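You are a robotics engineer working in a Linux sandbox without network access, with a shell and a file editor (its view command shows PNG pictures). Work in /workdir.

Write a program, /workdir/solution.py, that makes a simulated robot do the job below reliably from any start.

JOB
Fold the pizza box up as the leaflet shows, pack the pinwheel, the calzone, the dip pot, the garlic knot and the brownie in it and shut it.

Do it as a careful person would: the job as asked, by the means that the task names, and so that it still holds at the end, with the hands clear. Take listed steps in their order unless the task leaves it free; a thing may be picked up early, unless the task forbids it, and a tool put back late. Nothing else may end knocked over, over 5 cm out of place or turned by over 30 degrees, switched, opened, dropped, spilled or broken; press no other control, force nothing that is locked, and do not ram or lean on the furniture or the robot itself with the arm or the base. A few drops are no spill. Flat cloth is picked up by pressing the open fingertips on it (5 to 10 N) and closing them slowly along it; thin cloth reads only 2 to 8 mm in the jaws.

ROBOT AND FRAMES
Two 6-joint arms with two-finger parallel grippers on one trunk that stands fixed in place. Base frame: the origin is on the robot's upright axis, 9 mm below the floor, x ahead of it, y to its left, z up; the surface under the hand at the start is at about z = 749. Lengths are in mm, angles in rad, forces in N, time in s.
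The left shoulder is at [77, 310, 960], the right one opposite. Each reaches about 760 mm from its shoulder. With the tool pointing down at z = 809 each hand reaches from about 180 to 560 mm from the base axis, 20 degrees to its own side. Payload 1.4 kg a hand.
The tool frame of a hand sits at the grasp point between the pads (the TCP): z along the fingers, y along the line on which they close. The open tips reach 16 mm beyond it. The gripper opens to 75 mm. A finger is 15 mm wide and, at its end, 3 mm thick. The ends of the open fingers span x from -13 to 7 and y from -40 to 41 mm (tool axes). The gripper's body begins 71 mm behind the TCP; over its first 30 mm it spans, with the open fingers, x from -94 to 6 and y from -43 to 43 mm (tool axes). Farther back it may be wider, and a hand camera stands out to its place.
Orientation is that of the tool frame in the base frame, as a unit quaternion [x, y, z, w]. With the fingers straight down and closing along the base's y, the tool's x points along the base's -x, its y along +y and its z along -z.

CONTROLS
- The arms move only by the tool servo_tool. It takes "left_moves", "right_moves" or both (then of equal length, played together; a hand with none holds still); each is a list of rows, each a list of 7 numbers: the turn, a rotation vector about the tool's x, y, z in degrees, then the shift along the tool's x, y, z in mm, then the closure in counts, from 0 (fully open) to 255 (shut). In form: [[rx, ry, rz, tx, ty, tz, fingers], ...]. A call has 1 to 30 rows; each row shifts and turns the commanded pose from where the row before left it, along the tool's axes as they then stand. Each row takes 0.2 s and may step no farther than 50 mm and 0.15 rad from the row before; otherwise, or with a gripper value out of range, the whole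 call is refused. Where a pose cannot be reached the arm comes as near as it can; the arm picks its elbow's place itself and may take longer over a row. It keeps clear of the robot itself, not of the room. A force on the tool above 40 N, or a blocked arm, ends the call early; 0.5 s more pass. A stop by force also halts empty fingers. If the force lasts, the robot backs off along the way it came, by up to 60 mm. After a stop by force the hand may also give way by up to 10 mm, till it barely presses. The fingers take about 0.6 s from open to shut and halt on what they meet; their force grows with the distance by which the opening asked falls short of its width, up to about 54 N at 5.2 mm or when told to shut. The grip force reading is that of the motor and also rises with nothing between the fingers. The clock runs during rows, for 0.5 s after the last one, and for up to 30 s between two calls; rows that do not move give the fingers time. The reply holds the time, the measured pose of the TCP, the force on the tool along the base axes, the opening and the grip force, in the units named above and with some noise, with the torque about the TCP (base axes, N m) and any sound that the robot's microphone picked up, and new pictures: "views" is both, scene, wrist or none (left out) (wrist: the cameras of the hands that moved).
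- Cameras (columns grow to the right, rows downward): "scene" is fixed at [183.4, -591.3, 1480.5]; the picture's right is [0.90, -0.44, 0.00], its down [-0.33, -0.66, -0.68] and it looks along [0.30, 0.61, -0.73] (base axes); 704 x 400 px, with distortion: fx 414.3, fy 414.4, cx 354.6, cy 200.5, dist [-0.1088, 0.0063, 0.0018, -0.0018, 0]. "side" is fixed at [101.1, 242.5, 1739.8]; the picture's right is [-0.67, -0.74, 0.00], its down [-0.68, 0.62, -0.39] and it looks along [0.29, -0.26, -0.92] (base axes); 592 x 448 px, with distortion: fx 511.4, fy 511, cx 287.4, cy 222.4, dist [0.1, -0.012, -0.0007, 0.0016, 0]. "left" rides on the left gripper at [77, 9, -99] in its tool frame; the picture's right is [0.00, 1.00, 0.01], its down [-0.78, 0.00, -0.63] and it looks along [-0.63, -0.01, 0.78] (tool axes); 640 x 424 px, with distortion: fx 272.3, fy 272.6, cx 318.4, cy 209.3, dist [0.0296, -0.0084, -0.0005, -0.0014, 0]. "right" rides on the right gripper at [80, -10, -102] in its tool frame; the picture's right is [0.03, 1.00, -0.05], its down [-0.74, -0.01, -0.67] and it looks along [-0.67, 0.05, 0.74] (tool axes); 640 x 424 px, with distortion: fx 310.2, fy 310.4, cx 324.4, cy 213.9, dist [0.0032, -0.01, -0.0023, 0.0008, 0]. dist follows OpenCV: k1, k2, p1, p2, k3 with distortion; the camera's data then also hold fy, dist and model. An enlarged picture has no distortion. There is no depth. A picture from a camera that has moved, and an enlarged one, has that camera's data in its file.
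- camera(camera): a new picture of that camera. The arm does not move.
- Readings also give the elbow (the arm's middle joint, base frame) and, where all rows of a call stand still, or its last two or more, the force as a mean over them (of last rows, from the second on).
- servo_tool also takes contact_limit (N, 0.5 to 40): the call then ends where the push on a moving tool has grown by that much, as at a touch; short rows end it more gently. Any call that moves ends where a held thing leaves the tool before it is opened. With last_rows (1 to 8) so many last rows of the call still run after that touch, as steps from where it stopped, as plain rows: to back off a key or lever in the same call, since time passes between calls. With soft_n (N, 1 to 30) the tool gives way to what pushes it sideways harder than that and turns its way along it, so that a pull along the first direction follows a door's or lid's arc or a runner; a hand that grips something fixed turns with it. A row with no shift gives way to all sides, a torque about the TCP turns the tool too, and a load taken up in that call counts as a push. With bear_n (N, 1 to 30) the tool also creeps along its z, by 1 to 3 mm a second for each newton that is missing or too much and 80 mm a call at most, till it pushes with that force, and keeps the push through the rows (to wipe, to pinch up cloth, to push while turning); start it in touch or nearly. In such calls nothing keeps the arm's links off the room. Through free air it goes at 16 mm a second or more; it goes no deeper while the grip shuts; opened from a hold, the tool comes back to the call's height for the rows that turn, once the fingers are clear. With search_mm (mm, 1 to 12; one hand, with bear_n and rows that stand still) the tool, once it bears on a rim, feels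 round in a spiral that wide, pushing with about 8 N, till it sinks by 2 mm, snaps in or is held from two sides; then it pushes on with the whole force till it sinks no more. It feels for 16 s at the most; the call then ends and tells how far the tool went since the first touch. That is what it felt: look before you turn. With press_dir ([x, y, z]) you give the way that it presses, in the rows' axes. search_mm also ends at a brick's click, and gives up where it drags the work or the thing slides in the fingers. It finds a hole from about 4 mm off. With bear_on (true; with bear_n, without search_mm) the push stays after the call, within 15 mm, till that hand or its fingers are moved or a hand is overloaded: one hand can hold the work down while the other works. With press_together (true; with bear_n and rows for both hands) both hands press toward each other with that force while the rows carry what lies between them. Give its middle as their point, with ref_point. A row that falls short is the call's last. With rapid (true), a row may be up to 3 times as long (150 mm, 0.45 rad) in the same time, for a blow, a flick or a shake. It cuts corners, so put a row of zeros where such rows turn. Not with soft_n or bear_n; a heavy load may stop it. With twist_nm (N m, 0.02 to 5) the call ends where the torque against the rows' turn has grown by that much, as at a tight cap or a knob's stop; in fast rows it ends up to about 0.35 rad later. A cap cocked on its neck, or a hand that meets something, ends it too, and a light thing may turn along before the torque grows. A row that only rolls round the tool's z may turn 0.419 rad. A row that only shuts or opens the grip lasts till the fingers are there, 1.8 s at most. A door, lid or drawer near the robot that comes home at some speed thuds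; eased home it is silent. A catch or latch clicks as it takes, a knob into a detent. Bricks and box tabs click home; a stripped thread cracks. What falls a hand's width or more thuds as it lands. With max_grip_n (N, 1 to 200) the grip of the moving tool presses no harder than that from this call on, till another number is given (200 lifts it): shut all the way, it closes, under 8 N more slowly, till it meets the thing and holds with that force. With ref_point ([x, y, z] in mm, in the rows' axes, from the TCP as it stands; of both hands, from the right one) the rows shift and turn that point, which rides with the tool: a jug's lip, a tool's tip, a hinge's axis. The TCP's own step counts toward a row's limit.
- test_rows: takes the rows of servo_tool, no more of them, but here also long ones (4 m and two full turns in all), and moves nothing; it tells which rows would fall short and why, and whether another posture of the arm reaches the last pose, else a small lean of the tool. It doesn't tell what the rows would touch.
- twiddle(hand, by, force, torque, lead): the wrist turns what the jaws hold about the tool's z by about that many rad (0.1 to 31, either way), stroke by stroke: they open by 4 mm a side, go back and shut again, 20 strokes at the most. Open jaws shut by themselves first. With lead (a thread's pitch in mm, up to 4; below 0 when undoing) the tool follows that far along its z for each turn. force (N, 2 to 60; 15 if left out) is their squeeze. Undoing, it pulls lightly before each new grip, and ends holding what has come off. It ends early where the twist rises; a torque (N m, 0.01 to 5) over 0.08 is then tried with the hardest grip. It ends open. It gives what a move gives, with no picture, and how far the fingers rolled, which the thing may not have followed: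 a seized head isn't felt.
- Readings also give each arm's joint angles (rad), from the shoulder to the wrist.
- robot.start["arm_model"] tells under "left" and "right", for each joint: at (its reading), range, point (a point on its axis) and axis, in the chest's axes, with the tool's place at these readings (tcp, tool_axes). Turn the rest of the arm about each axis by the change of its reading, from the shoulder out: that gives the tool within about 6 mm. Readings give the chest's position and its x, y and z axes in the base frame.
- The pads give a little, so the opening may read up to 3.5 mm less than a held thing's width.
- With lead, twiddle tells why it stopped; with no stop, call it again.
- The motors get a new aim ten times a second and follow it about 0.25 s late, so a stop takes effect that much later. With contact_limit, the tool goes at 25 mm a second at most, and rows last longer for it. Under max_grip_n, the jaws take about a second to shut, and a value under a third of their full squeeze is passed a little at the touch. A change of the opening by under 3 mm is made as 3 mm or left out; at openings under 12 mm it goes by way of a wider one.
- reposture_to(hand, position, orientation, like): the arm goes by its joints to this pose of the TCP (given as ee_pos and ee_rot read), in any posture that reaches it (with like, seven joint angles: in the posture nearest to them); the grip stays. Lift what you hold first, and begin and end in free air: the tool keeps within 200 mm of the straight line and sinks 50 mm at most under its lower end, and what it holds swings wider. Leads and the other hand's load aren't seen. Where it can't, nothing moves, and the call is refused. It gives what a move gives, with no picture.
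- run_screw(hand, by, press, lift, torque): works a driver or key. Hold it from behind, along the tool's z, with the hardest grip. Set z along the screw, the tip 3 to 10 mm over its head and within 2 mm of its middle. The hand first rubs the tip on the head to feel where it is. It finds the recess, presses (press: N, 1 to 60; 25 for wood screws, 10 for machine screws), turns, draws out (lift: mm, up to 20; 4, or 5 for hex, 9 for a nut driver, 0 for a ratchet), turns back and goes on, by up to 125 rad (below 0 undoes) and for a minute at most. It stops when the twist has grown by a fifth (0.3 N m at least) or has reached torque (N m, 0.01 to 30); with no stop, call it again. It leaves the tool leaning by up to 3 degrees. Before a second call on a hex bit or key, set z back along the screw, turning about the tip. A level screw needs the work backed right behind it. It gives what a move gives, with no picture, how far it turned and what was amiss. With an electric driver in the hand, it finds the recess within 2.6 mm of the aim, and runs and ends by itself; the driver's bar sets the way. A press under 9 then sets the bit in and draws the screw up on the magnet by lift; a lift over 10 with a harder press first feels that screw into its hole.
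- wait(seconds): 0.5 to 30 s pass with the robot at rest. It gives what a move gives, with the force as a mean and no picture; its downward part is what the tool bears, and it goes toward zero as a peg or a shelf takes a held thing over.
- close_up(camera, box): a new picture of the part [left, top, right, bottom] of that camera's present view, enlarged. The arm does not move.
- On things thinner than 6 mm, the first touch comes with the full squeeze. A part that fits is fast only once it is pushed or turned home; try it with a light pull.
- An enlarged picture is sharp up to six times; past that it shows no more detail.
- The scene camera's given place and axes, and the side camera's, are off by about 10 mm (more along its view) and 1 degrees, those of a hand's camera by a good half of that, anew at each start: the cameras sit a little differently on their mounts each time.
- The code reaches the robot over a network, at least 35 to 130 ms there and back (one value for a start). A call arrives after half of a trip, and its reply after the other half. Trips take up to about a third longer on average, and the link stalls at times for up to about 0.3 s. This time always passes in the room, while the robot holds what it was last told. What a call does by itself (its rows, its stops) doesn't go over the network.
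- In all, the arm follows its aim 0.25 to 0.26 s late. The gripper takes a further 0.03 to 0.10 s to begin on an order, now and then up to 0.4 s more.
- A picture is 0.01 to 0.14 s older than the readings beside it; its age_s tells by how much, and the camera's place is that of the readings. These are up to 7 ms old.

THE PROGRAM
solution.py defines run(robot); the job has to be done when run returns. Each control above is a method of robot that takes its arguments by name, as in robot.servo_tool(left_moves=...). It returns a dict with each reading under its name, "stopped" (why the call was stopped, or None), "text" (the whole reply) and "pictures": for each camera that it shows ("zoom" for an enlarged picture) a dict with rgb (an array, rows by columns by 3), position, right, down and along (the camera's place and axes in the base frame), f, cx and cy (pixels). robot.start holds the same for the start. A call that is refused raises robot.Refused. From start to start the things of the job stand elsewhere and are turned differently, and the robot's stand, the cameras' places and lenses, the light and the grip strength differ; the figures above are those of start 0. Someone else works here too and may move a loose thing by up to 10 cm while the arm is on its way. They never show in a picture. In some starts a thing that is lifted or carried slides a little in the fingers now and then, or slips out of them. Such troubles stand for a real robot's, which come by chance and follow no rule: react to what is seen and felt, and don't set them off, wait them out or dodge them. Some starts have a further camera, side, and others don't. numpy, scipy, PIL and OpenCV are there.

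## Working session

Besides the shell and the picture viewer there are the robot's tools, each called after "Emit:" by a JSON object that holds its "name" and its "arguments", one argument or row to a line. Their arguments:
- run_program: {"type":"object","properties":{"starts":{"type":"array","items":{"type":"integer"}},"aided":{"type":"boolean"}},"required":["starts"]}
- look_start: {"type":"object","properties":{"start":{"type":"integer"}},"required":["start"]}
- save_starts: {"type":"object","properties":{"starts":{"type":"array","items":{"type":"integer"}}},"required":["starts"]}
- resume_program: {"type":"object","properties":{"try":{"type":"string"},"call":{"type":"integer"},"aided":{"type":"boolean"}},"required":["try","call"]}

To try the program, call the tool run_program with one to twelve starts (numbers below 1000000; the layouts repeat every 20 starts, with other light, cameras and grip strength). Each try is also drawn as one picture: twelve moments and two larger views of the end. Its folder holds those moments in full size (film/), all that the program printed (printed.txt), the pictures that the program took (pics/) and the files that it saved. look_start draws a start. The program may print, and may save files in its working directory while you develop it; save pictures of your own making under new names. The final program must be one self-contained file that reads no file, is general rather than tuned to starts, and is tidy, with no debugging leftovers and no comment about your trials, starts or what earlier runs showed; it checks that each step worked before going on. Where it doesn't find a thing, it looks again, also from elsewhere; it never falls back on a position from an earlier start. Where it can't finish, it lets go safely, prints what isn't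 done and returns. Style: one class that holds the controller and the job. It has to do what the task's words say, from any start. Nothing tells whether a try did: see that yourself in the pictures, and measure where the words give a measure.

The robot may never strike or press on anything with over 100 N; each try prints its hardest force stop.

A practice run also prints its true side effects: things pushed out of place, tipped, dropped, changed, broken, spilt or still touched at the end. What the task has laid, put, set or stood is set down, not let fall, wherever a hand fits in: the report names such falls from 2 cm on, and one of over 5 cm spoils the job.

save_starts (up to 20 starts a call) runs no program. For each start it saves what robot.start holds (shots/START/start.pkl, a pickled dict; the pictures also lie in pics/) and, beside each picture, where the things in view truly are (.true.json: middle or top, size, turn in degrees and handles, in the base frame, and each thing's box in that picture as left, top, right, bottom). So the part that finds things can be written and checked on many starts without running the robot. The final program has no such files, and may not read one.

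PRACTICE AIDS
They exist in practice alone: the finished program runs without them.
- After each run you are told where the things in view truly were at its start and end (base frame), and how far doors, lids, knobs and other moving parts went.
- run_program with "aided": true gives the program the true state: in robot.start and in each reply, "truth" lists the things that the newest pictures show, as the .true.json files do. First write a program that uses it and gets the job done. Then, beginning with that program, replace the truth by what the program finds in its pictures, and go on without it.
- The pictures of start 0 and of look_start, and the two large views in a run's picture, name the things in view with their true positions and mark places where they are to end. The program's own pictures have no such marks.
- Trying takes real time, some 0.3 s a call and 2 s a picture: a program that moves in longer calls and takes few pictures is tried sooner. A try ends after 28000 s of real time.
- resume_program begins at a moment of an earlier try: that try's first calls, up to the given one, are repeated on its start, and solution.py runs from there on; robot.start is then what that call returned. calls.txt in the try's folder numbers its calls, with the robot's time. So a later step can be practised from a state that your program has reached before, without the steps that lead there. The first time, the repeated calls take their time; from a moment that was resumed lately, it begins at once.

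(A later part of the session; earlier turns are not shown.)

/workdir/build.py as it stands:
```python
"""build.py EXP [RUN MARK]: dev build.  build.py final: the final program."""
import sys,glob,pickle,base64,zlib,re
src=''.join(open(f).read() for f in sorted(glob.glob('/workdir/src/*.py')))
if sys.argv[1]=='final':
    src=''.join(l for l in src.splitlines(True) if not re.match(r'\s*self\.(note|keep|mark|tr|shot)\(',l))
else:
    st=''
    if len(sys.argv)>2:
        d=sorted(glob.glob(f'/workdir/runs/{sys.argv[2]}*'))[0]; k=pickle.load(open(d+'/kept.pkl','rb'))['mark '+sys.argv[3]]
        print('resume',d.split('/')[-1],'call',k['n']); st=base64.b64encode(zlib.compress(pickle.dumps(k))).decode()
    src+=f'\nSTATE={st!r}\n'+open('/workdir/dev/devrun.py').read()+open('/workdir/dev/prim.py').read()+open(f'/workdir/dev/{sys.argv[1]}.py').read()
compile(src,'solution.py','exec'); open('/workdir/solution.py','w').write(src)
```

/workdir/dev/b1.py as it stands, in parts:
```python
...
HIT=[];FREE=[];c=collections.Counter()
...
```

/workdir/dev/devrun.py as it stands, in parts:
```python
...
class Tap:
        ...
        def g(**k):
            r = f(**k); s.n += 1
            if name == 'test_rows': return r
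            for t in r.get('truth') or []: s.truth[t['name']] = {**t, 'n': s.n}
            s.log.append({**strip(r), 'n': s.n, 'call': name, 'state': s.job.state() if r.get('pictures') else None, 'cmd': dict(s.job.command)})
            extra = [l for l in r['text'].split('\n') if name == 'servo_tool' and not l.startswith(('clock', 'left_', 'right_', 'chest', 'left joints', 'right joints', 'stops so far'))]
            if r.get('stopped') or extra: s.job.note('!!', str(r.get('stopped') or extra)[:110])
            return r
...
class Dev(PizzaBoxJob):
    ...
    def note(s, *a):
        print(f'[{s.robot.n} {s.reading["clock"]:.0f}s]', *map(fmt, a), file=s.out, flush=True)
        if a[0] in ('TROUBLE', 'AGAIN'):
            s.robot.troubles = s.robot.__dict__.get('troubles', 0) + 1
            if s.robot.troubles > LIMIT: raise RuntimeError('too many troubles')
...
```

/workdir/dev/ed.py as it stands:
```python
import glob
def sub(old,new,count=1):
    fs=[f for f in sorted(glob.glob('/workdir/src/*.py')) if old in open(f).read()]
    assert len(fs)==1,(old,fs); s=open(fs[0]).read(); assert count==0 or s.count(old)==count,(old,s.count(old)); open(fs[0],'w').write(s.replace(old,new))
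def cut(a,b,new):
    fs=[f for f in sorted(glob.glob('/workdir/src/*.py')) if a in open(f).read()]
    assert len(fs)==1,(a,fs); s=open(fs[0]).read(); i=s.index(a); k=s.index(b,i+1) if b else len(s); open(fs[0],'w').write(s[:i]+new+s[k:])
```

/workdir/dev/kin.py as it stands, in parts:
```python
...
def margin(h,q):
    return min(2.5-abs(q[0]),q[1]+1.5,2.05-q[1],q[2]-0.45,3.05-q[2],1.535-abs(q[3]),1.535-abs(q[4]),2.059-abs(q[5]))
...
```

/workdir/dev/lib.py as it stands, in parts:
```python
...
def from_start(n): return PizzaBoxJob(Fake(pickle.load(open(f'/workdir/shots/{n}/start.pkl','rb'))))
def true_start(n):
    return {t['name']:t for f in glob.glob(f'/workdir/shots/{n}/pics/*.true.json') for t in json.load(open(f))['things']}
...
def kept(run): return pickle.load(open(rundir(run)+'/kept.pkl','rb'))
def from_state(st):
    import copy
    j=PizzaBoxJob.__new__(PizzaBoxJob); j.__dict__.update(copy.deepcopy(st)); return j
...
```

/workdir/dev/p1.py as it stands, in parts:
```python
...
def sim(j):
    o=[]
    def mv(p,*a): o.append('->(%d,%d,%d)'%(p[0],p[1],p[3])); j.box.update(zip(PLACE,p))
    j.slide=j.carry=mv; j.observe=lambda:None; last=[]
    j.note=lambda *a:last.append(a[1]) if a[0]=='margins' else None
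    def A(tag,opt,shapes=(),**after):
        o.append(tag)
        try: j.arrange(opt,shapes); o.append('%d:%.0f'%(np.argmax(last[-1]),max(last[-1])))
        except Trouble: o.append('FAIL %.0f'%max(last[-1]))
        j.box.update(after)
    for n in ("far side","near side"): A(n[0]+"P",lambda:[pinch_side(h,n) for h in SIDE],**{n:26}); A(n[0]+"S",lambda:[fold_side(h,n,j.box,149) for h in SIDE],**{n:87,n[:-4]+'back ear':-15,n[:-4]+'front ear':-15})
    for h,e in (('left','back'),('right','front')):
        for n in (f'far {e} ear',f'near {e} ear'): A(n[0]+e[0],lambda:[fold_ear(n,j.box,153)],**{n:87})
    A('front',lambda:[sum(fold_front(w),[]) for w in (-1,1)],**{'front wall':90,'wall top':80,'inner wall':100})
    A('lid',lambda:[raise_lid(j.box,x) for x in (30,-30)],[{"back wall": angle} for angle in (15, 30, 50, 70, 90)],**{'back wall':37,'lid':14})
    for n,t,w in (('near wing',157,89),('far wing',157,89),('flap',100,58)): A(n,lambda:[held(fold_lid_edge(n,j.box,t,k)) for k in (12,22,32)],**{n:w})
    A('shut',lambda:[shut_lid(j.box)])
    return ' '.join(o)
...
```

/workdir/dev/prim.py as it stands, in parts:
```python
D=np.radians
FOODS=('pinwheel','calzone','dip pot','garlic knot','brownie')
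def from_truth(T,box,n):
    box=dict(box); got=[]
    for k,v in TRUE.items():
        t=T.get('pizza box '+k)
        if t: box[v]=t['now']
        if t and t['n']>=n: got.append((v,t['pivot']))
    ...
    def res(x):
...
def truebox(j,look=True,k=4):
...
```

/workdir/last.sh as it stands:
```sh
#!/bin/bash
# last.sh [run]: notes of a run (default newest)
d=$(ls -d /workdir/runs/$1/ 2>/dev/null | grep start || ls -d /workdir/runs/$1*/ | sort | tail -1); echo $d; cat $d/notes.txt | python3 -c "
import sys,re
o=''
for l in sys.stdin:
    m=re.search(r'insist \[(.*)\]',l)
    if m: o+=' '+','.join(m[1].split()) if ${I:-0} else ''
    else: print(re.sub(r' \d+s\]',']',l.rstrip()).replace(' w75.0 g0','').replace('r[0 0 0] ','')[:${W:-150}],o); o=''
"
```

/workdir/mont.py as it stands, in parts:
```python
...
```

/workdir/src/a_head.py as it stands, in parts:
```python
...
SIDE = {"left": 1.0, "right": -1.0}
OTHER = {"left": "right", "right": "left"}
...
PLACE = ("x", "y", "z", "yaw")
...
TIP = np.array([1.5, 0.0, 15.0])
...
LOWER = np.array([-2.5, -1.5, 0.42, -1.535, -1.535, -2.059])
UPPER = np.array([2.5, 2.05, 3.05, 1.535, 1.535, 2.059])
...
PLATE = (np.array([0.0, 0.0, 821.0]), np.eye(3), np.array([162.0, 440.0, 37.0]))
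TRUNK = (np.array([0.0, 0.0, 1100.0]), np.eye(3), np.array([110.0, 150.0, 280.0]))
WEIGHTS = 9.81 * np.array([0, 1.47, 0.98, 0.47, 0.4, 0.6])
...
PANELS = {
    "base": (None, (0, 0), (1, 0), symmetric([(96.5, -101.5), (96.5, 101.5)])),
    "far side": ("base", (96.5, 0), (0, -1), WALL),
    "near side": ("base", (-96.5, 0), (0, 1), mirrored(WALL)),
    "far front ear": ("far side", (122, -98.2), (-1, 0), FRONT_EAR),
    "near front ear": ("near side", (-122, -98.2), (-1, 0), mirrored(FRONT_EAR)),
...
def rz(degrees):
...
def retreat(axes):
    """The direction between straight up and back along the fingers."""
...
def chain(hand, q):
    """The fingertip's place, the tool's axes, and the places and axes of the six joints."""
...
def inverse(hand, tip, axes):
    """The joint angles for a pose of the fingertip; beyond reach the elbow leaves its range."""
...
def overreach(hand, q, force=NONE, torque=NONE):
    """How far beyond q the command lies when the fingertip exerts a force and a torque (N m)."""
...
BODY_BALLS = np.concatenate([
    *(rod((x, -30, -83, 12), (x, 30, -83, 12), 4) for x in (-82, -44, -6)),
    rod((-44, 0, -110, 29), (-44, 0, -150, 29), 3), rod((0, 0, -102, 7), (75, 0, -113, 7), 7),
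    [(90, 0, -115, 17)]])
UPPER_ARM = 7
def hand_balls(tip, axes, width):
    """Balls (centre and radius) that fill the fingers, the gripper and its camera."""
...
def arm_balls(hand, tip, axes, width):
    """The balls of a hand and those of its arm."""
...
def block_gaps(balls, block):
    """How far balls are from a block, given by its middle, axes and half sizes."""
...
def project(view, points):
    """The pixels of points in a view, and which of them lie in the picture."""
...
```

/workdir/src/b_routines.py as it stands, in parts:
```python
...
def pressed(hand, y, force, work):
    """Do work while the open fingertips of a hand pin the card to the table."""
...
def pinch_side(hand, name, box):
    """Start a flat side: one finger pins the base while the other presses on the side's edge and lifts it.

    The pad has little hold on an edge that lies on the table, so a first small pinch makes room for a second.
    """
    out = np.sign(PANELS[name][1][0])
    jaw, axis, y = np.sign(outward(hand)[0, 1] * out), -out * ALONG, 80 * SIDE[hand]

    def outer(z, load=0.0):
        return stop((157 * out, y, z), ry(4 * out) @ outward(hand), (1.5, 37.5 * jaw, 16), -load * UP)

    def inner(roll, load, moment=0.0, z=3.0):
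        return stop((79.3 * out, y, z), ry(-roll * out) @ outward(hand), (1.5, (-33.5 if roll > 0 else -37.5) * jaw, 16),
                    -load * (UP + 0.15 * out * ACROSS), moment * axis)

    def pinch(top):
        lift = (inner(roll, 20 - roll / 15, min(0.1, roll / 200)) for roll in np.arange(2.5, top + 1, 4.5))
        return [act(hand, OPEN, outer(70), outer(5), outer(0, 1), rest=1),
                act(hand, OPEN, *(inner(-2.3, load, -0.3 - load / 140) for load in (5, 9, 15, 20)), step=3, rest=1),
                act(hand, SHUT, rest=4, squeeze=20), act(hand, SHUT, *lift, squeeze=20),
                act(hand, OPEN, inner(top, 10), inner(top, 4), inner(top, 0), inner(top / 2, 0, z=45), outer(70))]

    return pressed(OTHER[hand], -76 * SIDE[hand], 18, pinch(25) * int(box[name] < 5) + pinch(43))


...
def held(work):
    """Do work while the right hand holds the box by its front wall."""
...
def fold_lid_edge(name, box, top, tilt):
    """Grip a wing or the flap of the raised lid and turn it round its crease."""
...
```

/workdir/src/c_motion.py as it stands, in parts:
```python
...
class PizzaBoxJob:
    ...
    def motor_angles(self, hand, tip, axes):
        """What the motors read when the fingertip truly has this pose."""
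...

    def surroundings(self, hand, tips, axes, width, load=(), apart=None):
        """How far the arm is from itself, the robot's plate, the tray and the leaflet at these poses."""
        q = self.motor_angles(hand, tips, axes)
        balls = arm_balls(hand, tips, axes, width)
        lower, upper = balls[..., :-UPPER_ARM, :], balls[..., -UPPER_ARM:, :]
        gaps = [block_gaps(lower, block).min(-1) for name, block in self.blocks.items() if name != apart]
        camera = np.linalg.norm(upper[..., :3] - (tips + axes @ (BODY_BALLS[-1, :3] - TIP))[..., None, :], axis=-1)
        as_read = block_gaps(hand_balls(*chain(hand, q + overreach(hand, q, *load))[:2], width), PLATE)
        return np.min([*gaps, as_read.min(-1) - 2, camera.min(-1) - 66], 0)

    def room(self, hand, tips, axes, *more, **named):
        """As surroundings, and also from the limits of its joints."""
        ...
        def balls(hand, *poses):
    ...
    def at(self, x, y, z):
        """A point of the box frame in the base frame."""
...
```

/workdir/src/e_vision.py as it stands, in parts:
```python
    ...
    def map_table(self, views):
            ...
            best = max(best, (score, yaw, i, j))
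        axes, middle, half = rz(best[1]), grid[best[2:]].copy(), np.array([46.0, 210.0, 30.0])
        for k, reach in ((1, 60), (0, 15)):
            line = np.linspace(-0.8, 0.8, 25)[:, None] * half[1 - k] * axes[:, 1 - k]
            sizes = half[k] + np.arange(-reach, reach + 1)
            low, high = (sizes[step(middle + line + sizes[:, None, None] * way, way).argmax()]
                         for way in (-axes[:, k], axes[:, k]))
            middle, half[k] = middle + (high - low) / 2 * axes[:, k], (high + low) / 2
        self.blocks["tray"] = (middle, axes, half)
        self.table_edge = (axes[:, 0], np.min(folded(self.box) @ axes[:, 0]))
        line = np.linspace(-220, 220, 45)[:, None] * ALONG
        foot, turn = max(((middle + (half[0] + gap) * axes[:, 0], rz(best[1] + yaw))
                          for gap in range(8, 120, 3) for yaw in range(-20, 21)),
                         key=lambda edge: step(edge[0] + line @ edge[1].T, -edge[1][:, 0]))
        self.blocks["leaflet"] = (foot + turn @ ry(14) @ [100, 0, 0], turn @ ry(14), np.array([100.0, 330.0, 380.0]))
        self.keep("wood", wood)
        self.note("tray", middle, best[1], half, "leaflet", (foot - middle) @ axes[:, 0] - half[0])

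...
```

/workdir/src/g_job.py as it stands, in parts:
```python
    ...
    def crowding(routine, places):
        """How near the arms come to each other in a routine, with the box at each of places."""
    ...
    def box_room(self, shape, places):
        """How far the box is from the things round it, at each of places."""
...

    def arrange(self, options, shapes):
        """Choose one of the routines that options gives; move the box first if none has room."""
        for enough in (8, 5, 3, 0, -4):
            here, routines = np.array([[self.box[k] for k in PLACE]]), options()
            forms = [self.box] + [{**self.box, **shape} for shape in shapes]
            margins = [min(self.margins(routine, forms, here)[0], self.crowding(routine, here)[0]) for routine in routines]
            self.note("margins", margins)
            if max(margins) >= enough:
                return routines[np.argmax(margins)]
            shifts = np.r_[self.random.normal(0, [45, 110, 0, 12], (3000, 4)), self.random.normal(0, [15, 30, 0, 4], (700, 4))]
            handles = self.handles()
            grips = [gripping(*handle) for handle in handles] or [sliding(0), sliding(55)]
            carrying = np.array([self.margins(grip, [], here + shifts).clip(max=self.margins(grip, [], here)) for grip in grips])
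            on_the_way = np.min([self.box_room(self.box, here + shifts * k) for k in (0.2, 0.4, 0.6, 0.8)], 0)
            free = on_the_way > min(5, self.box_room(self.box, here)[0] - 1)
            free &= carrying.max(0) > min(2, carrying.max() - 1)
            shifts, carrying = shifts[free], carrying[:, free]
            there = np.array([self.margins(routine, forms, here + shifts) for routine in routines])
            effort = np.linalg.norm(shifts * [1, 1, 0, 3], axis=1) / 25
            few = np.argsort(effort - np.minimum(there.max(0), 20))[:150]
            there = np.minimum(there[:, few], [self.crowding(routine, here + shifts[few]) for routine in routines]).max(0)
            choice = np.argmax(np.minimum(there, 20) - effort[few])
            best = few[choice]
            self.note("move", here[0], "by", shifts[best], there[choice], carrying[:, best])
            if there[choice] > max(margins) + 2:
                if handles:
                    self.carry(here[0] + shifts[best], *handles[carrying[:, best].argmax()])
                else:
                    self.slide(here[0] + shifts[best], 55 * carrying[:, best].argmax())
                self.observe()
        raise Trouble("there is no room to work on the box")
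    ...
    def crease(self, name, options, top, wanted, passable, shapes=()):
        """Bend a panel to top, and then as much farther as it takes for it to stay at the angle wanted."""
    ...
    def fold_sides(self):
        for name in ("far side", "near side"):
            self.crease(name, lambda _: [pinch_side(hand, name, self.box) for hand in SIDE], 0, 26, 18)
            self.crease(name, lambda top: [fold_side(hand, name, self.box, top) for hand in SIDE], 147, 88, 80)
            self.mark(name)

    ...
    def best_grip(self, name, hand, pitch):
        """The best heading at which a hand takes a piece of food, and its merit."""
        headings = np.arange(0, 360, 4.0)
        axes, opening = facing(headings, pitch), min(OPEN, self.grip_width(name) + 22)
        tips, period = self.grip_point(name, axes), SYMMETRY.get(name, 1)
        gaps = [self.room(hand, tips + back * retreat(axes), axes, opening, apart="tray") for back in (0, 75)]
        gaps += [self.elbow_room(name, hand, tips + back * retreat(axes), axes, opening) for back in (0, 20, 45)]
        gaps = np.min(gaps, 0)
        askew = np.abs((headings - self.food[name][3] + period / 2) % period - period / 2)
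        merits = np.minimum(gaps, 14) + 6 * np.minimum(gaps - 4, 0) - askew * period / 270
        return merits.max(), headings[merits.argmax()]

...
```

```bash
cd /workdir && sed -i "s/pinch_side(h,n)/pinch_side(h,n,j.box)/; s/A('front',lambda:\[sum(fold_front(w),\[\]) for w in (-1,1)\],/A('fr',lambda:[raise_front(w) for w in (-1,1)],**{'front wall':45}); A('roll',lambda:[roll_front(w,j.box) for w in (-1,1)],/" dev/p1.py && (python3 dev/p1.py 057_start3 057_start10 054_start8 054_start5 & python3 dev/p1.py 057_start12 057_start16 056_start15 056_start2; wait)
```

```text
057_start3 fP ->(303,-76,11) 1:17 fS 0:30 nP ->(385,-275,10) 1:20 nS ->(370,-201,11) 1:18 fb ->(354,-219,6) 0:20 nb ->(359,-68,-4) 0:20 ff 0:14 nf ->(366,-65,-1) 0:21 fr 1:19 roll 1:19 lid ->(371,-91,4) 1:20 near wing ->(380,-80,6) 1:-1 far wing ->(355,-90,16) 0:20 flap ->(361,-88,12) 1:20 shut 0:14 64s
057_start10 fP ->(412,-127,4) 1:20 fS 1:11 nP 1:15 nS 1:30 fb ->(399,-120,6) 0:20 nb 0:11 ff 0:27 nf 0:15 fr 0:12 roll 0:12 lid 1:26 near wing ->(489,-161,15) 0:12 far wing ->(468,-176,23) 0:29 flap ->(462,-148,11) 2:22 shut ->(414,-151,4) 0:22 28s
054_start8 fP 1:20 fS 1:18 nP ->(365,-168,7) 1:14 nS 1:12 fb 0:11 nb 0:11 ff ->(352,-167,11) 0:20 nf ->(361,-161,5) 0:20 fr 0:22 roll 0:22 lid 1:21 near wing 0:15 far wing ->(361,-161,11) 0:23 flap 2:17 shut ->(358,-157,5) 0:20 20s
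054_start5 fP ->(309,-23,10) 1:11 fS 0:30 nP ->(378,-138,16) 1:20 nS 1:28 fb ->(349,-150,13) 0:22 nb ->(388,-155,12) 0:20 ff ->(374,-155,13) 0:20 nf ->(370,-143,9) 0:21 fr 0:27 roll 0:27 lid 0:12 near wing 0:24 far wing ->(367,-145,13) 0:22 flap 2:16 shut ->(370,-136,6) 0:20 37s
057_start12 fP ->(324,100,-10) 0:20 fS 0:26 nP ->(380,104,-23) 0:19 nS 0:27 fb ->(368,114,-21) 0:20 nb ->(361,57,-12) 0:9 ff ->(338,72,-15) 0:24 nf ->(355,89,-3) 0:8 fr 0:12 roll 0:24 lid ->(311,-102,-1) 0:11 near wing ->(319,-104,-3) ->(316,-101,-4) ->(315,-94,-6) ->(323,-89,-4) FAIL -13 far wing ->(282,-193,1) 0:20 flap ->(298,-177,-6) 1:20 shut 0:16 53s
057_start16 fP ->(354,-51,14) 1:20 fS 0:30 nP ->(380,-172,4) 1:20 nS 1:19 fb 0:27 nb ->(399,-84,6) 0:20 ff 0:20 nf 0:20 fr 0:9 roll 0:9 lid 0:20 near wing ->(447,-88,15) 0:8 far wing ->(427,-91,20) 0:20 flap 2:18 shut ->(384,-97,8) 0:23 35s
056_start15 fP ->(306,6,-16) 1:9 fS 1:26 nP ->(362,129,-26) 0:17 nS ->(365,124,-23) 0:21 fb ->(350,118,-20) 0:21 nb ->(369,52,-8) 0:17 ff ->(355,59,-11) 0:21 nf ->(370,59,-3) 0:21 fr 0:21 roll 0:26 lid ->(351,-138,0) 1:24 near wing ->(417,-128,6) ->(416,-137,10) 0:-1 far wing ->(405,-167,16) 0:22 flap ->(391,-161,9) 2:21 shut ->(384,-145,5) 0:22 60s
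056_start2 fP ->(319,15,14) 1:12 fS 0:30 nP ->(379,-170,19) 1:20 nS ->(376,-166,16) 1:21 fb 0:27 nb ->(371,-52,6) 0:17 ff 0:19 nf 0:19 fr 1:19 roll 1:19 lid ->(370,-75,10) 0:20 near wing ->(426,-79,9) 1:6 far wing ->(399,-90,19) 0:22 flap 1:9 shut ->(382,-92,9) 0:21 42s
```

```bash
cd /workdir && cat > dev/p4.py <<'EOF'
exec(open('/workdir/dev/lib.py').read())
np.set_printoptions(precision=0)
def terms(j,routine,place):
    T=rz(place[3]); out={}
    for i,part in enumerate(routine):
        h=part['hand']
        for k,(tip,axes,*load) in enumerate(part['stops']):
            tip=place[:3]+T@tip; axes=T@axes; load=[T@v for v in load]
            q=j.motor_angles(h,tip,axes); balls=arm_balls(h,tip,axes,part['opening']); lower,upper=balls[:-UPPER_ARM],balls[-UPPER_ARM:]
            d={n:block_gaps(lower,b).min() for n,b in j.blocks.items()}
            d['cam']=np.linalg.norm(upper[:,:3]-(tip+axes@(BODY_BALLS[-1,:3]-TIP)),axis=-1).min()-66
            d['read']=block_gaps(hand_balls(*chain(h,q+overreach(h,q,*load))[:2],part['opening']),PLATE).min()-2
            s=np.minimum(q-LOWER,UPPER-q); d['q%d'%s.argmin()]=150*s.min()-7; d['reach']=60*(q[2]-LOWER[2])
            for n,v in d.items():
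                if v<out.get(h[0]+n,(99,))[0]: out[h[0]+n]=(v,i,k)
    return ' '.join('%s %.0f(%d,%d)'%(n,*v) for n,v in sorted(out.items(),key=lambda t:t[1][0])[:4])+' crowd %.0f'%j.crowding(routine,place[None])[0]
if __name__=='__main__':
  for run,pl in (('057_start3',(380,-80,6)),('057_start12',(323,-89,-4)),('057_start12',(380,100,-20)),('056_start15',(416,-137,10)),('054_start5',(370,-143,9))):
    j=from_state(kept(run)['mark cal']); P=np.array([pl[0],pl[1],j.box['z'],pl[2]]); print(run,pl,'tray',j.blocks['tray'][0],np.degrees(np.arcsin(j.blocks['tray'][1][1,0])).round())
    j.box.update({n:87 for n in PANELS if 'side' in n or 'ear' in n.split()}); j.box.update({'front wall':90,'wall top':80,'inner wall':100,'back wall':37,'lid':14})
    print(' box',j.box_room(j.box,P[None]))
    for k in (12,22,32): print('  ',k,terms(j,held(fold_lid_edge('near wing',j.box,157,k)),P))
EOF
python3 dev/p4.py
```

```text
057_start3 (380, -80, 6) tray [561. -43. 734.] -6.0
 box [13.]
   12 lq5 -97(3,0) ltrunk 12(3,1) lread 17(3,1) lplate 23(3,1) crowd 102
   22 lq2 -1(3,1) ltrunk -1(3,1) lq5 -1(3,0) lread 7(3,1) crowd 102
   32 ltrunk -25(5,1) lq2 -11(3,1) lread -7(3,1) lplate -2(3,1) crowd 102
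057_start12 (323, -89, -4) tray [512. -73. 744.] -18.0
 box [7.]
   12 lq5 -127(3,0) ltrunk 3(3,1) lplate 32(3,1) lread 38(3,1) crowd 102
   22 lq5 -148(3,0) ltrunk -10(3,1) lplate 23(3,1) lread 33(3,1) crowd 102
   32 ltrunk -19(5,2) lq1 -3(3,1) lq3 -2(3,0) lplate 8(3,1) crowd 102
057_start12 (380, 100, -20) tray [512. -73. 744.] -18.0
 box [31.]
   12 lq5 -165(5,4) lq3 -34(5,13) lreach 39(5,13) rreach 53(0,0) crowd 102
   22 lq5 -149(5,4) lq3 -52(5,13) lreach 28(5,13) rreach 53(0,0) crowd 102
   32 lq5 -157(5,3) lq3 -74(5,13) lreach 15(5,13) rreach 53(0,0) crowd 102
056_start15 (416, -137, 10) tray [553.   3. 740.] -13.0
 box [5.]
   12 ltrunk -3(5,2) lq5 -0(3,0) rtray 14(0,1) lread 30(3,1) crowd 102
   22 ltrunk -33(3,0) rtray 14(0,1) lread 18(3,1) lplate 19(3,1) crowd 102
   32 ltrunk -75(3,0) lread 3(3,1) lplate 5(3,1) rtray 14(0,1) crowd 102
054_start5 (370, -143, 9) tray [546.  31. 743.] 4.0
 box [42.]
   12 lplate 25(3,1) lread 27(3,1) lq2 28(3,1) lq5 39(3,0) crowd 102
   22 lplate 19(3,1) lread 21(3,1) lq2 25(3,1) lq3 51(7,2) crowd 102
   32 lplate 7(3,1) lread 8(3,1) lq3 26(7,2) lq2 26(3,1) crowd 102
```

```bash
cd /workdir && cat dev/b1.py; ls runs/049_start17/film; grep -h SHORT runs/05*/notes.txt | cut -c1-170 | sort | uniq | head -20; python3 mont.py /tmp/m.png 2 0.6 $(ls runs/049_start17/film/*.png | sed -n '5p;7p;8p;13p')
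```

```text
exec(open('/workdir/dev/lib.py').read())
import re,collections
HIT=[];FREE=[];c=collections.Counter()
for s in (0,1,2):
  for h,P,R,t in kept(f'055_start{s}')['D']:
    m=re.search(r'\(row (\d+): (.*?); short by ([\d.]+) mm and ([\d.]+)',t)
    c[(m and m[2],m and int(m[1])>7,t[:7])]+=1
    if m and int(m[1])>7 and 'body' in m[2]:
        k=int(m[1])-6; HIT.append((h,P[k],R[k],float(m[3]),s)); FREE.append((h,P[k-2],R[k-2]))
    elif not m and 'refused' not in t: FREE.append((h,P[-1],R[-1]))
if __name__=='__main__':
    for k,v in c.items(): print(k,v)
    j=from_start(0); o=[]
    for h,p,R,sh,s in HIT:
        b=arm_balls(h,p,R,75); g=block_gaps(b[:-UPPER_ARM],PLATE); o.append((j.surroundings(h,p,R,75),g.min(),int(g.argmin()),h,p,np.degrees(inverse(h,p,R))))
    print(np.percentile([e[0] for e in o],[1,5,25,50,75,90,95,99]),len(o),len(b))
    print(np.percentile([j.surroundings(h,p,R,75) for h,p,R in FREE],[0,1,5,25,50]))
    np.set_printoptions(precision=0)
    for e in sorted(o,key=lambda e:-e[0])[:120:3]: print('%.0f %.0f'%e[:2],*e[2:])
00_195s.png
01_233s.png
02_264s.png
03_311s.png
04_365s.png
05_427s.png
06_475s.png
07_557s.png
08_658s.png
09_775s.png
10_861s.png
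11_967s.png
[105 144s] SHORT left hand would fall short: row 10 (row 10: the arm would meet the robot's body; short by 5.0 mm and 0.017 rad [-17  14 147   7   2  10]
[111 153s] SHORT left hand would fall short: row 2, 3, 4, 5, 6 (row 2: the arm would meet the robot's body; short by 14.0 mm an [-31  23 138  13  -5  -3]
[112 153s] SHORT left hand would fall short: row 2, 3, 4, 5, 6, 7 (row 2: the arm would meet the robot's body; short by 9.0 mm  [-31  24 138  13  -5  -3]
[113 153s] SHORT left hand would fall short: row 6, 7, 8 (row 6: the arm would meet the robot's body; short by 7.0 mm and 0.017 [-24  20 143  10  -3   7]
[114 153s] SHORT left hand would fall short: row 8, 9 (row 8: the arm would meet the robot's body; short by 5.0 mm and 0.0 rad; [-24  20 144  10  -3   7]
[115 153s] SHORT left hand would fall short: row 9 (row 9: the arm would meet the robot's body; short by 4.0 mm and 0.0 rad; no [-24  20 144  10  -3   7]
[123 184s] SHORT right hand would fall short: row 5, 6, 7, 8, 9 (row 5: the arm would meet the other arm; short by 6.0 mm and 0 [ 50  89  17  77  -1 -10]
[124 184s] SHORT right hand would fall short: row 7, 8, 9, 10 (row 7: the arm would meet the other arm; short by 4.0 mm and 0.0 [50 83 26 69 -1 -9]
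[125 184s] SHORT right hand would fall short: row 8, 9, 10, 11 (row 8: the arm would meet the other arm; short by 3.0 mm and 0. [ 50  81  31  64  -2 -10]
[126 184s] SHORT right hand would fall short: row 9, 10, 11 (row 9: the arm would meet the other arm; short by 5.0 mm and 0.0 r [ 50  80  35  60  -2 -10]
[1269 1299s] SHORT right hand would fall short: row 21, 22, 23, 24 (row 21: the arm would meet the other arm; short by 17.0 mm and 0.07 rad; another posture of the arm r 
[127 184s] SHORT right hand would fall short: row 11 (row 11: the arm would meet the other arm; short by 4.0 mm and 0.0 rad; an [50 82 31 62 -2 -9]
[1270 1299s] SHORT right hand would fall short: row 28 (row 28: the arm would meet the other arm; short by 5.0 mm and 0.017 rad; another posture of the arm reaches the l 
[1271 1299s] SHORT right hand would fall short: row 20, 21, 22, 23, 24 (row 20: the arm would meet the other arm; short by 12.0 mm and 0.07 rad; another posture of the a 
[128 184s] SHORT left hand would fall short: row 1 (row 1: the arm would meet the other arm; short by 40.0 mm and 0.105 rad; an [ -4  29 115  22   5  49]
[129 184s] SHORT left hand would fall short: row 1, 2 (row 1: the arm would meet the other arm; short by 41.0 mm and 0.105 rad; [ -3  29 115  22   5  49]
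[130 184s] SHORT left hand would fall short: row 1, 3 (row 1: the arm would meet the other arm; short by 18.0 mm and 0.052 rad; [ -4  30 117  21   8  48]
[133 186s] SHORT left hand would fall short: row 3, 4, 5, 6, 7, 8 (row 3: the arm would meet the other arm; short by 30.0 mm an [ -5  27 114  26   6  47]
[134 186s] SHORT left hand would fall short: row 3, 4, 5, 6, 7, 8 (row 3: the arm would meet the other arm; short by 27.0 mm an [ -4  27 115  26   6  48]
[135 186s] SHORT left hand would fall short: row 3, 4, 5, 6, 7, 8 (row 3: the arm would meet the other arm; short by 14.0 mm an [ -3  27 115  26   6  49]
```

View /tmp/m.png

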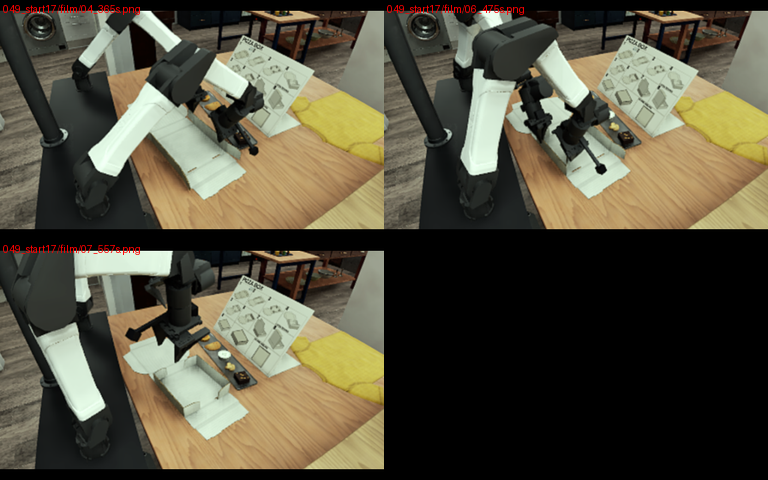

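```bash
cd /workdir && cat > /tmp/t.py <<'EOF'
__name__='x'
exec(open('/workdir/dev/b1.py').read())
np.set_printoptions(precision=0)
o=[]
for h,p,R in FREE:
    b=arm_balls(h,p,R,75)[:-UPPER_ARM]; g=block_gaps(b,TRUNK); o.append((g.min(),b[g.argmin()]))
for e in sorted(o,key=lambda e:e[0])[:25:2]: print('free %.0f'%e[0],e[1])
j=from_start(0); del j.blocks['trunk']; o=[]
for h,p,R,sh,s in HIT:
    if j.surroundings(h,p,R,75)>5:
        b=arm_balls(h,p,R,75)[:-UPPER_ARM]; g=block_gaps(b,TRUNK); o.append((g.min(),b[g.argmin()],np.degrees(inverse(h,p,R))))
print(len(o),len(HIT))
for e in sorted(o,key=lambda e:e[0])[:12]: print('hit %.0f'%e[0],*e[1:])
# pole from the side camera
v=j.fixed['side']; im=v['rgb'].copy()
for x in (-60,0,60):
  for z in (858,1000,1150):
    u,_=project(v,np.array([x,0,z])); cv2.circle(im,tuple(np.int32(u)),3,(255,0,0) if x==0 else (0,255,0),-1)
cv2.imwrite('/tmp/m.png',im[:,:,::-1])
EOF
python3 /tmp/t.py
```

```text
free -106 [ 21. -18. 930.  17.]
free -74 [  82.  -95. 1103.   46.]
free -67 [  89.  -79. 1125.   46.]
free -63 [ 64.  27. 910.  17.]
free -53 [  92. -114. 1164.   35.]
free -46 [ 81.  72. 922.  17.]
free -42 [  85. -118.  947.   17.]
free -41 [ 86. -95. 895.  17.]
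free -40 [ 105. -119. 1157.   35.]
free -37 [ 107. -148. 1149.   35.]
free -34 [ 93.   1. 966.  17.]
free -32 [ 113. -146. 1171.   35.]
free -30 [ 115.  148. 1163.   35.]
2 414
hit 62 [ 102. -229.  889.   17.] [ 11.  -7. 161.  11. -16.  22.]
hit 83 [129. 248. 953.  17.] [ -0. -21. 148.  38.   0. -22.]
```

View /tmp/m.png

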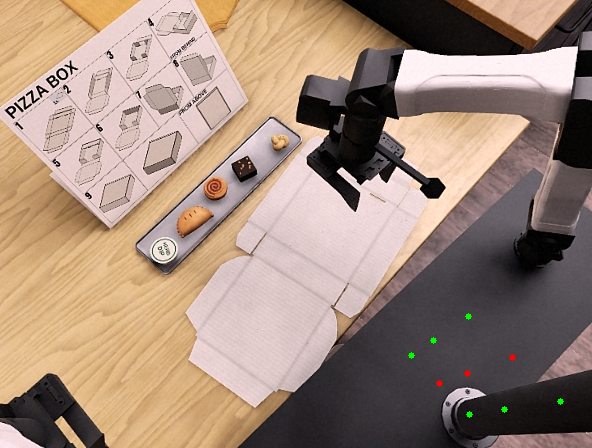

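```bash
cd /workdir && for r in runs/05[467]_*; do I=1 W=135 ./last.sh $(basename $r) | grep -A4 -m1 "\] move" | grep -v margins | sed "s/^/$(basename $r | cut -c2-3,10-) /" | cut -c1-190; done
```

```text
541 [168] move [ 335.7 -172.2  740.5    3.5] by [38.1 -9.   0.   6.9] 13.5 
541 [175] L [-5 192 5] e[-5 2 1] r[1 1 0] w0.0 g41 | 
541 [177] R [-4 -52 6] e[-4 -2 2] r[0 1 0] w0.0 g38 | 
541 [179]   slide {left: [-5.6  2.7 -0. ], right: [ 7.3  3.3 -0. ]} 
541 [181]   slide {left: [-4.4  3.4 -0. ], right: [ 7.5  4.1 -0. ]} 
5410 [97] move [ 435.3 -105.5  744.9    6.1] by [-51.5  11.5   0.   -6.3] 13.5 
5410 [104] L [-3 192 6] e[-3 2 2] r[1 1 0] w0.0 g46 | X=437 Y=-101 YAW=6 
5410 [106] R [-2 -52 5] e[-2 -2 1] r[0 1 0] w0.0 g46 | 
5410 [108]   slide {left: [ 3.   0.7 -0. ], right: [13.4  3.2 -0. ]} 
5410 [110]   slide {left: [ 1.1 -0.8 -0. ], right: [13.7  3.8 -0. ]} 
5415 [161] move [269.7  16.2 740.5 -27.2] by [38.1 -9.   0.   6.9] 21.4 
5415 [170] L [-4 191 4] e[-4 1 0] r[0 1 0] w0.0 g46 | fbe=-3 
5415 [171] SHORT right hand would fall short: row 6, 7, 8, 9, 10 (row 6: the arm would meet the robot's body; short by 9.0 mm and 0.0 rad; n 
5415 [171] TROUBLE (row 6: the arm would meet the robot's body; short by 9.0 mm and 0.0 rad; no clear posture reaches the last pose from her 
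5415 [185] seen | 
545 [166] move [316.1 -14.9 742.9   1. ] by [ 57.4 -13.6   0.    8.9] 13.5 
545 [173] L [-1 192 5] e[-1 2 1] r[0 0 1] w0.0 g38 | 
545 [175] R [-4 -50 5] e[-4 0 1] w0.0 g40 | 
545 [177]   slide {left: [-6.6 -0.6 -0. ], right: [ 4.5  4.  -0. ]} 
545 [179]   slide {left: [-6.6 -0.4 -0. ], right: [ 5.1  4.  -0. ]} 
548 [157] move [ 238.1 -186.9  732.3  -18.7] by [ 49.4 -19.2   0.   10.6] 21.4 
548 [158] SHORT right hand would fall short: row 5, 6, 7 (row 5: the arm would meet the robot's body; short by 10.0 mm and 0.017 rad; no cl 
548 [158] TROUBLE (row 5: the arm would meet the robot's body; short by 10.0 mm and 0.017 rad; no clear posture reaches the last pose from  
548 [167] SHORT left hand would fall short: row 5, 6, 7 (row 5: the arm would meet the robot's body; short by 13.0 mm and 0.035 rad; no cle 
548 [173] seen | 
5610 [99] move [ 435.1 -103.6  742.8    6.2] by [-53.1 -15.    0.    1.7] 23.1 [30.4] 
5610 [106] L [-2 189 5] e[-2 -1 1] w0.0 g46 | X=437 Y=-101 YAW=6 
5610 [108] R [-3 -50 3] e[-3 0 -1] r[0 1 -1] w0.0 g44 | 
5610 [110]   slide {left: [-0.4 -2.5 -0. ], right: [24.   9.5  0. ]} 
5610 [112]   slide {left: [ 3.1 -1.8 -0. ], right: [24.4 10.6  0. ]} 
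5612 [101] move [278.4 -59.3 744.9  -4.4] by [ 16.3 113.6   0.    1.6] 20.3 [9.2] 
5612 [108] L [-3 193 5] e[-3 3 1] r[1 1 0] w0.0 g38 | X=275 Y=-63 YAW=-4 
5612 [110] R [-4 -53 5] e[-4 -3 1] r[-1 1 0] w0.0 g42 | 
5612 [112]   slide {left: [ 2.9 -4.5 -0. ], right: [-6.6 -3.7 -0. ]} 
5612 [114]   slide {left: [ 4.3 -4.   0. ], right: [-7.3 -4.1 -0. ]} 
5615 [168] move [279.3  13.1 740.1 -23.3] by [24.2  9.   0.   2.9] 20.8 [-25.2] 
5615 [175] L [-5 191 5] e[-5 1 1] r[0 1 0] w0.0 g46 | 
5615 [176] SHORT right hand would fall short: row 6, 7, 8, 9, 10 (row 6: the arm would meet the robot's body; short by 7.0 mm a [ 53  27 121 
5615 [177] SHORT right hand would fall short: row 6, 7, 8, 9, 10 (row 6: the arm would meet the robot's body; short by 7.0 mm a [ 53  28 120 
5615 [178] SHORT right hand would fall short: row 6, 7, 8, 9, 10 (row 6: the arm would meet the robot's body; short by 8.0 mm a [ 52  28 119 
5616 [101] move [379.8 -36.3 735.5  21.6] by [-30.2  44.3   0.   -5.8] 21.5 [8.1] 
5616 [108] L [-1 192 5] e[-1 2 1] w0.0 g45 | X=371 Y=-33 YAW=22 
5616 [110] R [-3 -52 6] e[-3 -2 2] r[0 1 0] w0.0 g44 | 
5616 [111] SHORT left hand would fall short: row 2, 3, 4, 5, 6 (row 2: the arm would meet the robot's body; short by 14.0 mm an [-31  23 138 
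5616 [112] SHORT left hand would fall short: row 2, 3, 4, 5, 6, 7 (row 2: the arm would meet the robot's body; short by 9.0 mm  [-31  24 138 
562 [99] move [339.7  48.8 748.7  15.8] by [-13.8 -15.7   0.   -3.1] 20.1 [3.9] 
562 [105] SHORT left hand would fall short: row 10 (row 10: the arm would meet the robot's body; short by 5.0 mm and 0.017 rad [-17  14 147 
562 [107] L [-6 193 4] e[-6 3 0] r[1 1 0] w0.0 g42 | X=340 Y=48 YAW=16 
562 [109] R [-2 -52 6] e[-2 -2 2] w0.0 g41 | 
562 [111]   slide {left: [ 7.5  6.2 -0. ], right: [ 8.  10.4 -0. ]} 
568 [172] move [ 265.3 -196.9  732.7   -6.4] by [ 6.2 21.6  0.   8.8] 20.6 [-17.1] 
568 [179] L [1 191 6] e[1 1 2] w0.0 g38 | 
568 [180] SHORT right hand would fall short: row 6, 7, 8, 9, 10 (row 6: the arm would meet the robot's body; short by 12.0 mm  [ 14   8 152 
568 [181] SHORT right hand would fall short: row 6, 7, 8, 9, 10 (row 6: the arm would meet the robot's body; short by 12.0 mm  [ 13   9 151 
568 [182] SHORT right hand would fall short: row 6, 7, 8, 9, 10 (row 6: the arm would meet the robot's body; short by 13.0 mm  [ 13   9 151 
5710 [97] move [ 434.7 -103.1  743.     6.3] by [-34.4 -14.2   0.   -2.9] 21.3 [38.7 38.7] 
5710 [104] L [0 192 5] e[0 2 1] w0.0 g46 | X=437 Y=-101 YAW=6 
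5710 [106] R [-3 -51 3] e[-3 -1 -1] r[0 1 0] w0.0 g46 | 
5710 [130] seen | X=421 Y=-109  -20,-12,-15,-5 -10,-6,2,0 1,1,4,2 3,3,3,2 4,4,3,2 4,5,3,2 4,5,3,2 1,1,4,2
5712 [99] move [279.  -59.5 743.8  -4.4] by [ 45.1 159.5   0.   -5.7] 20.2 [23.2 48.1] 
5712 [106] L [56 192 5] e[1 2 1] r[0 1 0] w0.0 g38 | X=275 Y=-63 YAW=-4 
5712 [108] R [53 -54 6] e[-2 -4 2] w0.0 g44 | 
5712 [123] SHORT right hand would fall short: row 5, 6, 7, 8, 9 (row 5: the arm would meet the other arm; short by 6.0 mm and 0 [ 50  89  17  15,32,17,55 6,11,12,36 0,0,8,24 -1,-5,7,18 -2,-7
5712 [124] SHORT right hand would fall short: row 7, 8, 9, 10 (row 7: the arm would meet the other arm; short by 4.0 mm and 0.0 [50 83 26 69 
5716 [99] move [379.9 -36.9 735.4  21.9] by [-33.4 -35.    0.   -2.3] 20.7 [-9.8 42.4] 
5716 [106] L [55 192 5] e[0 2 1] w0.0 g45 | X=371 Y=-33 YAW=22 
5716 [108] R [53 -52 7] e[-2 -2 3] w0.0 g42 | 
5716 [122] seen | X=346 Y=-62  -12,-19,-15,-16 -2,-6,-2,-3 1,0,1,1
```

```bash
cd /workdir && cat > /tmp/e.py <<'EOF'
import sys; sys.path.insert(0,'/workdir/dev')
from ed import *
sub('TRUNK = (np.array([0.0, 0.0, 1100.0]), np.eye(3), np.array([110.0, 150.0, 280.0]))','TRUNK = (np.array([-55.0, 0.0, 1250.0]), np.eye(3), np.array([55.0, 55.0, 430.0]))')
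EOF
python3 /tmp/e.py; cat >> dev/lib.py <<'EOF'
CALS='057_start1 056_start2 057_start3 054_start5 056_start8 057_start10 057_start12 056_start15 057_start16'.split()
def from_cal(run):
    j=from_state(kept(run)['mark cal']); j.blocks['trunk']=TRUNK; return j
EOF
sed -i "s/from_state(kept(run)\['mark cal'\])/from_cal(run)/" dev/p1.py dev/p4.py
cat > /tmp/t.py <<'EOF'
__name__='x'
exec(open('/workdir/dev/p4.py').read())
for run in CALS:
    j=from_cal(run); P=np.array([j.box[k] for k in PLACE]); print(run,'box',j.box_room(j.box,P[None]),'tray gap',[int(block_gaps(np.r_[j.at(147.3,y,3),0],j.blocks['tray'])) for y in (80,-80)],j.blocks['tray'][2])
    for h in SIDE: print('    ',terms(j,pinch_side(h,'far side',j.box),P))
for n in range(20):
    T=true_start(n); b=T['pizza box']; t=[v for k,v in T.items() if 'tray' in k][0]
    blk=(np.array(t['centre']),rz(t['yaw']),np.array(t['size'])/2)
    print(n,[int(block_gaps(np.r_[rz(b['yaw'])@[147.3,y,2]+b['centre'],0],blk)) for y in (80,-80)],t['size'],end='; ')
EOF
python3 /tmp/t.py
```

```text
057_start1 box [39.] tray gap [39, 39] [ 48. 216.  30.]
     lq2 -34(4,3) lreach -11(4,3) ltray 13(1,2) rq5 49(0,2) crowd 7
     rtray 14(1,2) rreach 62(1,0) rq2 66(9,9) lread 66(0,5) crowd 20
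056_start2 box [15.] tray gap [41, 19] [ 48. 217.  30.]
     ltray 14(1,2) lreach 59(1,0) lq3 69(1,0) rreach 82(0,0) crowd 4
     rq2 -36(1,0) rreach -11(1,0) rtray -2(1,2) lread 34(0,5) crowd 12
057_start3 box [20.] tray gap [67, 29] [ 48. 206.  30.]
     lreach 28(1,0) lq3 31(1,0) ltray 34(1,2) rread 79(0,5) crowd 6
     rtray 8(1,2) lread 36(0,5) rreach 50(1,0) rq3 52(1,0) crowd 13
054_start5 box [33.] tray gap [33, 37] [ 48. 210.  30.]
     ltray 8(1,2) lreach 39(1,0) lq3 46(1,0) rread 55(0,5) crowd 3
     rtray 12(1,2) rreach 45(1,0) lread 45(0,5) rq3 53(1,0) crowd 5
056_start8 box [41.] tray gap [41, 169] [ 46. 202.  30.]
     lq2 -36(10,3) lreach -11(10,3) ltray 19(1,2) rread 33(0,5) crowd 4
     rq2 28(9,9) rread 39(9,9) lread 44(0,5) rplate 61(9,9) crowd 20
057_start10 box [22.] tray gap [22, 27] [ 48. 212.  30.]
     lq2 -34(10,3) lreach -11(10,3) ltray -1(1,2) rq5 78(0,0) crowd 3
     rq2 -37(2,0) rreach -12(2,0) rtray 2(1,2) lreach 62(0,0) crowd 20
057_start12 box [5.] tray gap [53, 15] [ 48. 216.  30.]
     rread 11(0,5) ltray 22(1,2) lreach 38(1,0) lread 42(9,9) crowd 3
     rtray -5(1,2) lread 12(0,5) rread 50(9,9) lplate 58(0,2) crowd 3
056_start15 box [21.] tray gap [38, 60] [ 48. 213.  30.]
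     rread -13(0,5) ltray 15(1,2) lreach 26(1,0) lq3 28(1,0) crowd 17
     rtray 31(1,2) rread 46(9,9) rreach 69(1,0) lread 76(0,5) crowd 4
057_start16 box [4.] tray gap [49, 13] [ 47. 202.  30.]
     ltray 19(1,2) lreach 33(1,0) lq3 45(1,0) rq5 58(0,0) crowd 8
     rq2 -36(1,2) rreach -12(1,2) rtray -6(1,2) lread 53(0,5) crowd 20Traceback (most recent call last):
  File "/tmp/t.py", line 7, in <module>
    T=true_start(n); b=T['pizza box']; t=[v for k,v in T.items() if 'tray' in k][0]
                                         ~~~~~~~~~~~~~~~~~~~~~~~~~~~~~~~~~~~~~~~^^^
IndexError: list index out of range
```

```bash
cd /workdir && cat > /tmp/e.py <<'EOF'
import sys; sys.path.insert(0,'/workdir/dev')
from ed import *
sub('''        self.blocks["tray"] = (middle, axes, half)
''','''        self.blocks.update({"tray": (middle, axes, half - [0, 0, 16]), "food": (middle, axes, half - [10, 10, 0])})
''')
sub('load=(), apart=None):','load=(), apart=()):')
sub('if name != apart]','if name not in apart]')
sub('''gaps = [self.room(hand, tips + back * retreat(axes), axes, opening, apart="tray") for back in (0, 75)]''','''gaps = [self.room(hand, tips + back * retreat(axes), axes, opening, apart=("tray", "food")) for back in (0, 75)]''')
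sub('pressed(OTHER[hand], -76 * SIDE[hand], 18,','pressed(OTHER[hand], -92 * SIDE[hand], 18,')
cut('    def arrange(self, options, shapes):','            shifts = np.r_[self.random','''    def margin(self, routine, shapes=()):
        """The room that a routine has with the box where it stands."""
        here = np.array([[self.box[k] for k in PLACE]])
        return min(self.margins(routine, shapes, here)[0], self.crowding(routine, here)[0])

    def arrange(self, options, shapes):
        """Choose one of the routines that options gives; move the box first if none has room."""
        for enough in (6, 4, 2, 0, -4):
            here, routines = np.array([[self.box[k] for k in PLACE]]), options()
            forms = [{**self.box, **shape} for shape in ({}, *shapes)]
            margins = [self.margin(routine, forms[1:]) for routine in routines]
            self.note("margins", margins)
            if max(margins) >= enough:
                return routines[np.argmax(margins)]
''')
sub('''            there = np.minimum(there[:, few], [self.crowding(routine, here + shifts[few]) for routine in routines]).max(0)
''','''            there = np.minimum(there[:, few], [self.crowding(routine, here + shifts[few]) for routine in routines]).max(0)
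            there = np.minimum(there, self.crowding(grips[0], here + shifts[few]))
''')
sub('''        for name in ("far side", "near side"):
            self.crease(name, lambda _: [pinch_side(hand, name, self.box) for hand in SIDE], 0, 26, 18)
''','''        def pinches(name):
            return [pinch_side(hand, name, self.box) for hand in SIDE]

        for name in sorted(("far side", "near side"), key=lambda name: -min(6, max(map(self.margin, pinches(name))))):
            self.crease(name, lambda _: pinches(name), 0, 24, 17)
''')
EOF
python3 /tmp/e.py; python3 - <<'EOF'
s=open('/workdir/dev/lib.py').read()
s=s.replace("j.blocks['trunk']=TRUNK; return j","""j.blocks['trunk']=TRUNK
    if 'food' not in j.blocks: m,a,h=j.blocks['tray']; j.blocks.update(tray=(m,a,h-[0,0,16]),food=(m,a,h-[10,10,0]))
    return j""")
open('/workdir/dev/lib.py','w').write(s)
s=open('/workdir/dev/p1.py').read()
s=s.replace('for n in ("far side","near side"): A','for n in sorted(("far side","near side"),key=lambda n:-min(6,max(j.margin(pinch_side(h,n,j.box)) for h in SIDE))): A')
open('/workdir/dev/p1.py','w').write(s)
EOF
(python3 dev/p1.py 057_start3 057_start10 054_start8 054_start5 & python3 dev/p1.py 057_start12 057_start16 056_start15 056_start2; wait)
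```

```text
057_start12 fP 0:11 fS ->(287,-8,-7) 1:20 nP ->(375,63,-19) 0:12 nS 0:23 fb ->(350,65,-16) 0:21 nb ->(367,111,-14) 0:18 ff 0:13 nf ->(375,113,-9) 0:18 fr 0:37 roll 0:47 lid ->(314,-95,-6) 1:5 near wing ->(297,-186,-6) 1:19 far wing ->(289,-191,1) 0:24 flap 2:23 shut 0:12 41s
057_start16 fP 0:18 fS 0:30 nP ->(405,99,5) 0:21 nS 1:30 fb ->(393,101,3) 0:21 nb 0:38 ff ->(387,103,1) 0:20 nf 0:38 fr 0:37 roll 0:45 lid ->(408,-32,15) 0:22 near wing ->(421,-94,17) 0:21 far wing 0:11 flap 2:36 shut ->(393,-96,7) 0:22 40s
056_start15 fP 1:15 fS 1:17 nP ->(364,113,-19) 0:16 nS 0:23 fb 0:13 nb ->(377,111,-12) 0:22 ff 0:18 nf 0:9 fr 0:30 roll 0:60 lid ->(343,-139,-2) 1:20 near wing ->(358,-168,5) 0:22 far wing ->(347,-166,10) 0:21 flap 2:13 shut 0:9 27s
056_start2 fP 0:14 fS 0:26 nP ->(379,100,7) 0:15 nS 1:21 fb 0:6 nb 0:25 ff ->(361,95,6) 0:21 nf 0:13 fr 0:27 roll 0:27 lid ->(402,-56,14) 0:20 near wing 0:20 far wing ->(392,-72,20) 0:21 flap 2:27 shut ->(368,-71,13) 0:20 29s
057_start3 fP 0:14 fS 0:30 nP ->(375,-187,7) 1:22 nS 1:20 fb ->(351,-206,5) 0:21 nb ->(361,-205,1) 0:21 ff ->(357,-196,3) 0:21 nf ->(360,-183,1) 0:20 fr 0:30 roll 0:37 lid 1:18 near wing 1:7 far wing ->(356,-180,10) 0:21 flap 2:7 shut ->(353,-171,0) 0:21 37s
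057_start10 nP 1:11 nS 1:30 fP ->(410,-110,1) 1:21 fS 1:20 fb ->(403,-105,6) 0:22 nb 0:38 ff 0:29 nf 0:38 fr 0:37 roll 0:46 lid 1:20 near wing ->(425,-117,14) 0:20 far wing ->(416,-115,22) 0:26 flap ->(413,-102,17) 2:20 shut ->(411,-92,11) 0:21 36s
054_start8 fP 1:28 fS 1:18 nP ->(368,-165,12) 1:16 nS 1:18 fb 0:26 nb ->(388,-167,12) 0:24 ff ->(364,-165,14) 0:20 nf ->(373,-147,8) 0:21 fr 0:29 roll 0:37 lid 0:11 near wing 0:14 far wing ->(371,-143,13) 0:21 flap 2:21 shut ->(369,-133,6) 0:22 31s
054_start5 fP 1:18 fS 1:26 nP ->(379,-130,11) 1:22 nS 1:27 fb ->(356,-138,12) 0:21 nb ->(389,-151,12) 0:22 ff 0:13 nf 0:6 fr 0:8 roll 0:25 lid ->(375,-132,11) 0:20 near wing 0:23 far wing ->(372,-135,14) 0:24 flap 2:16 shut ->(370,-126,7) 0:20 37s
```

```bash
cd /workdir && python3 build.py x7
```

```text
(no output)
```

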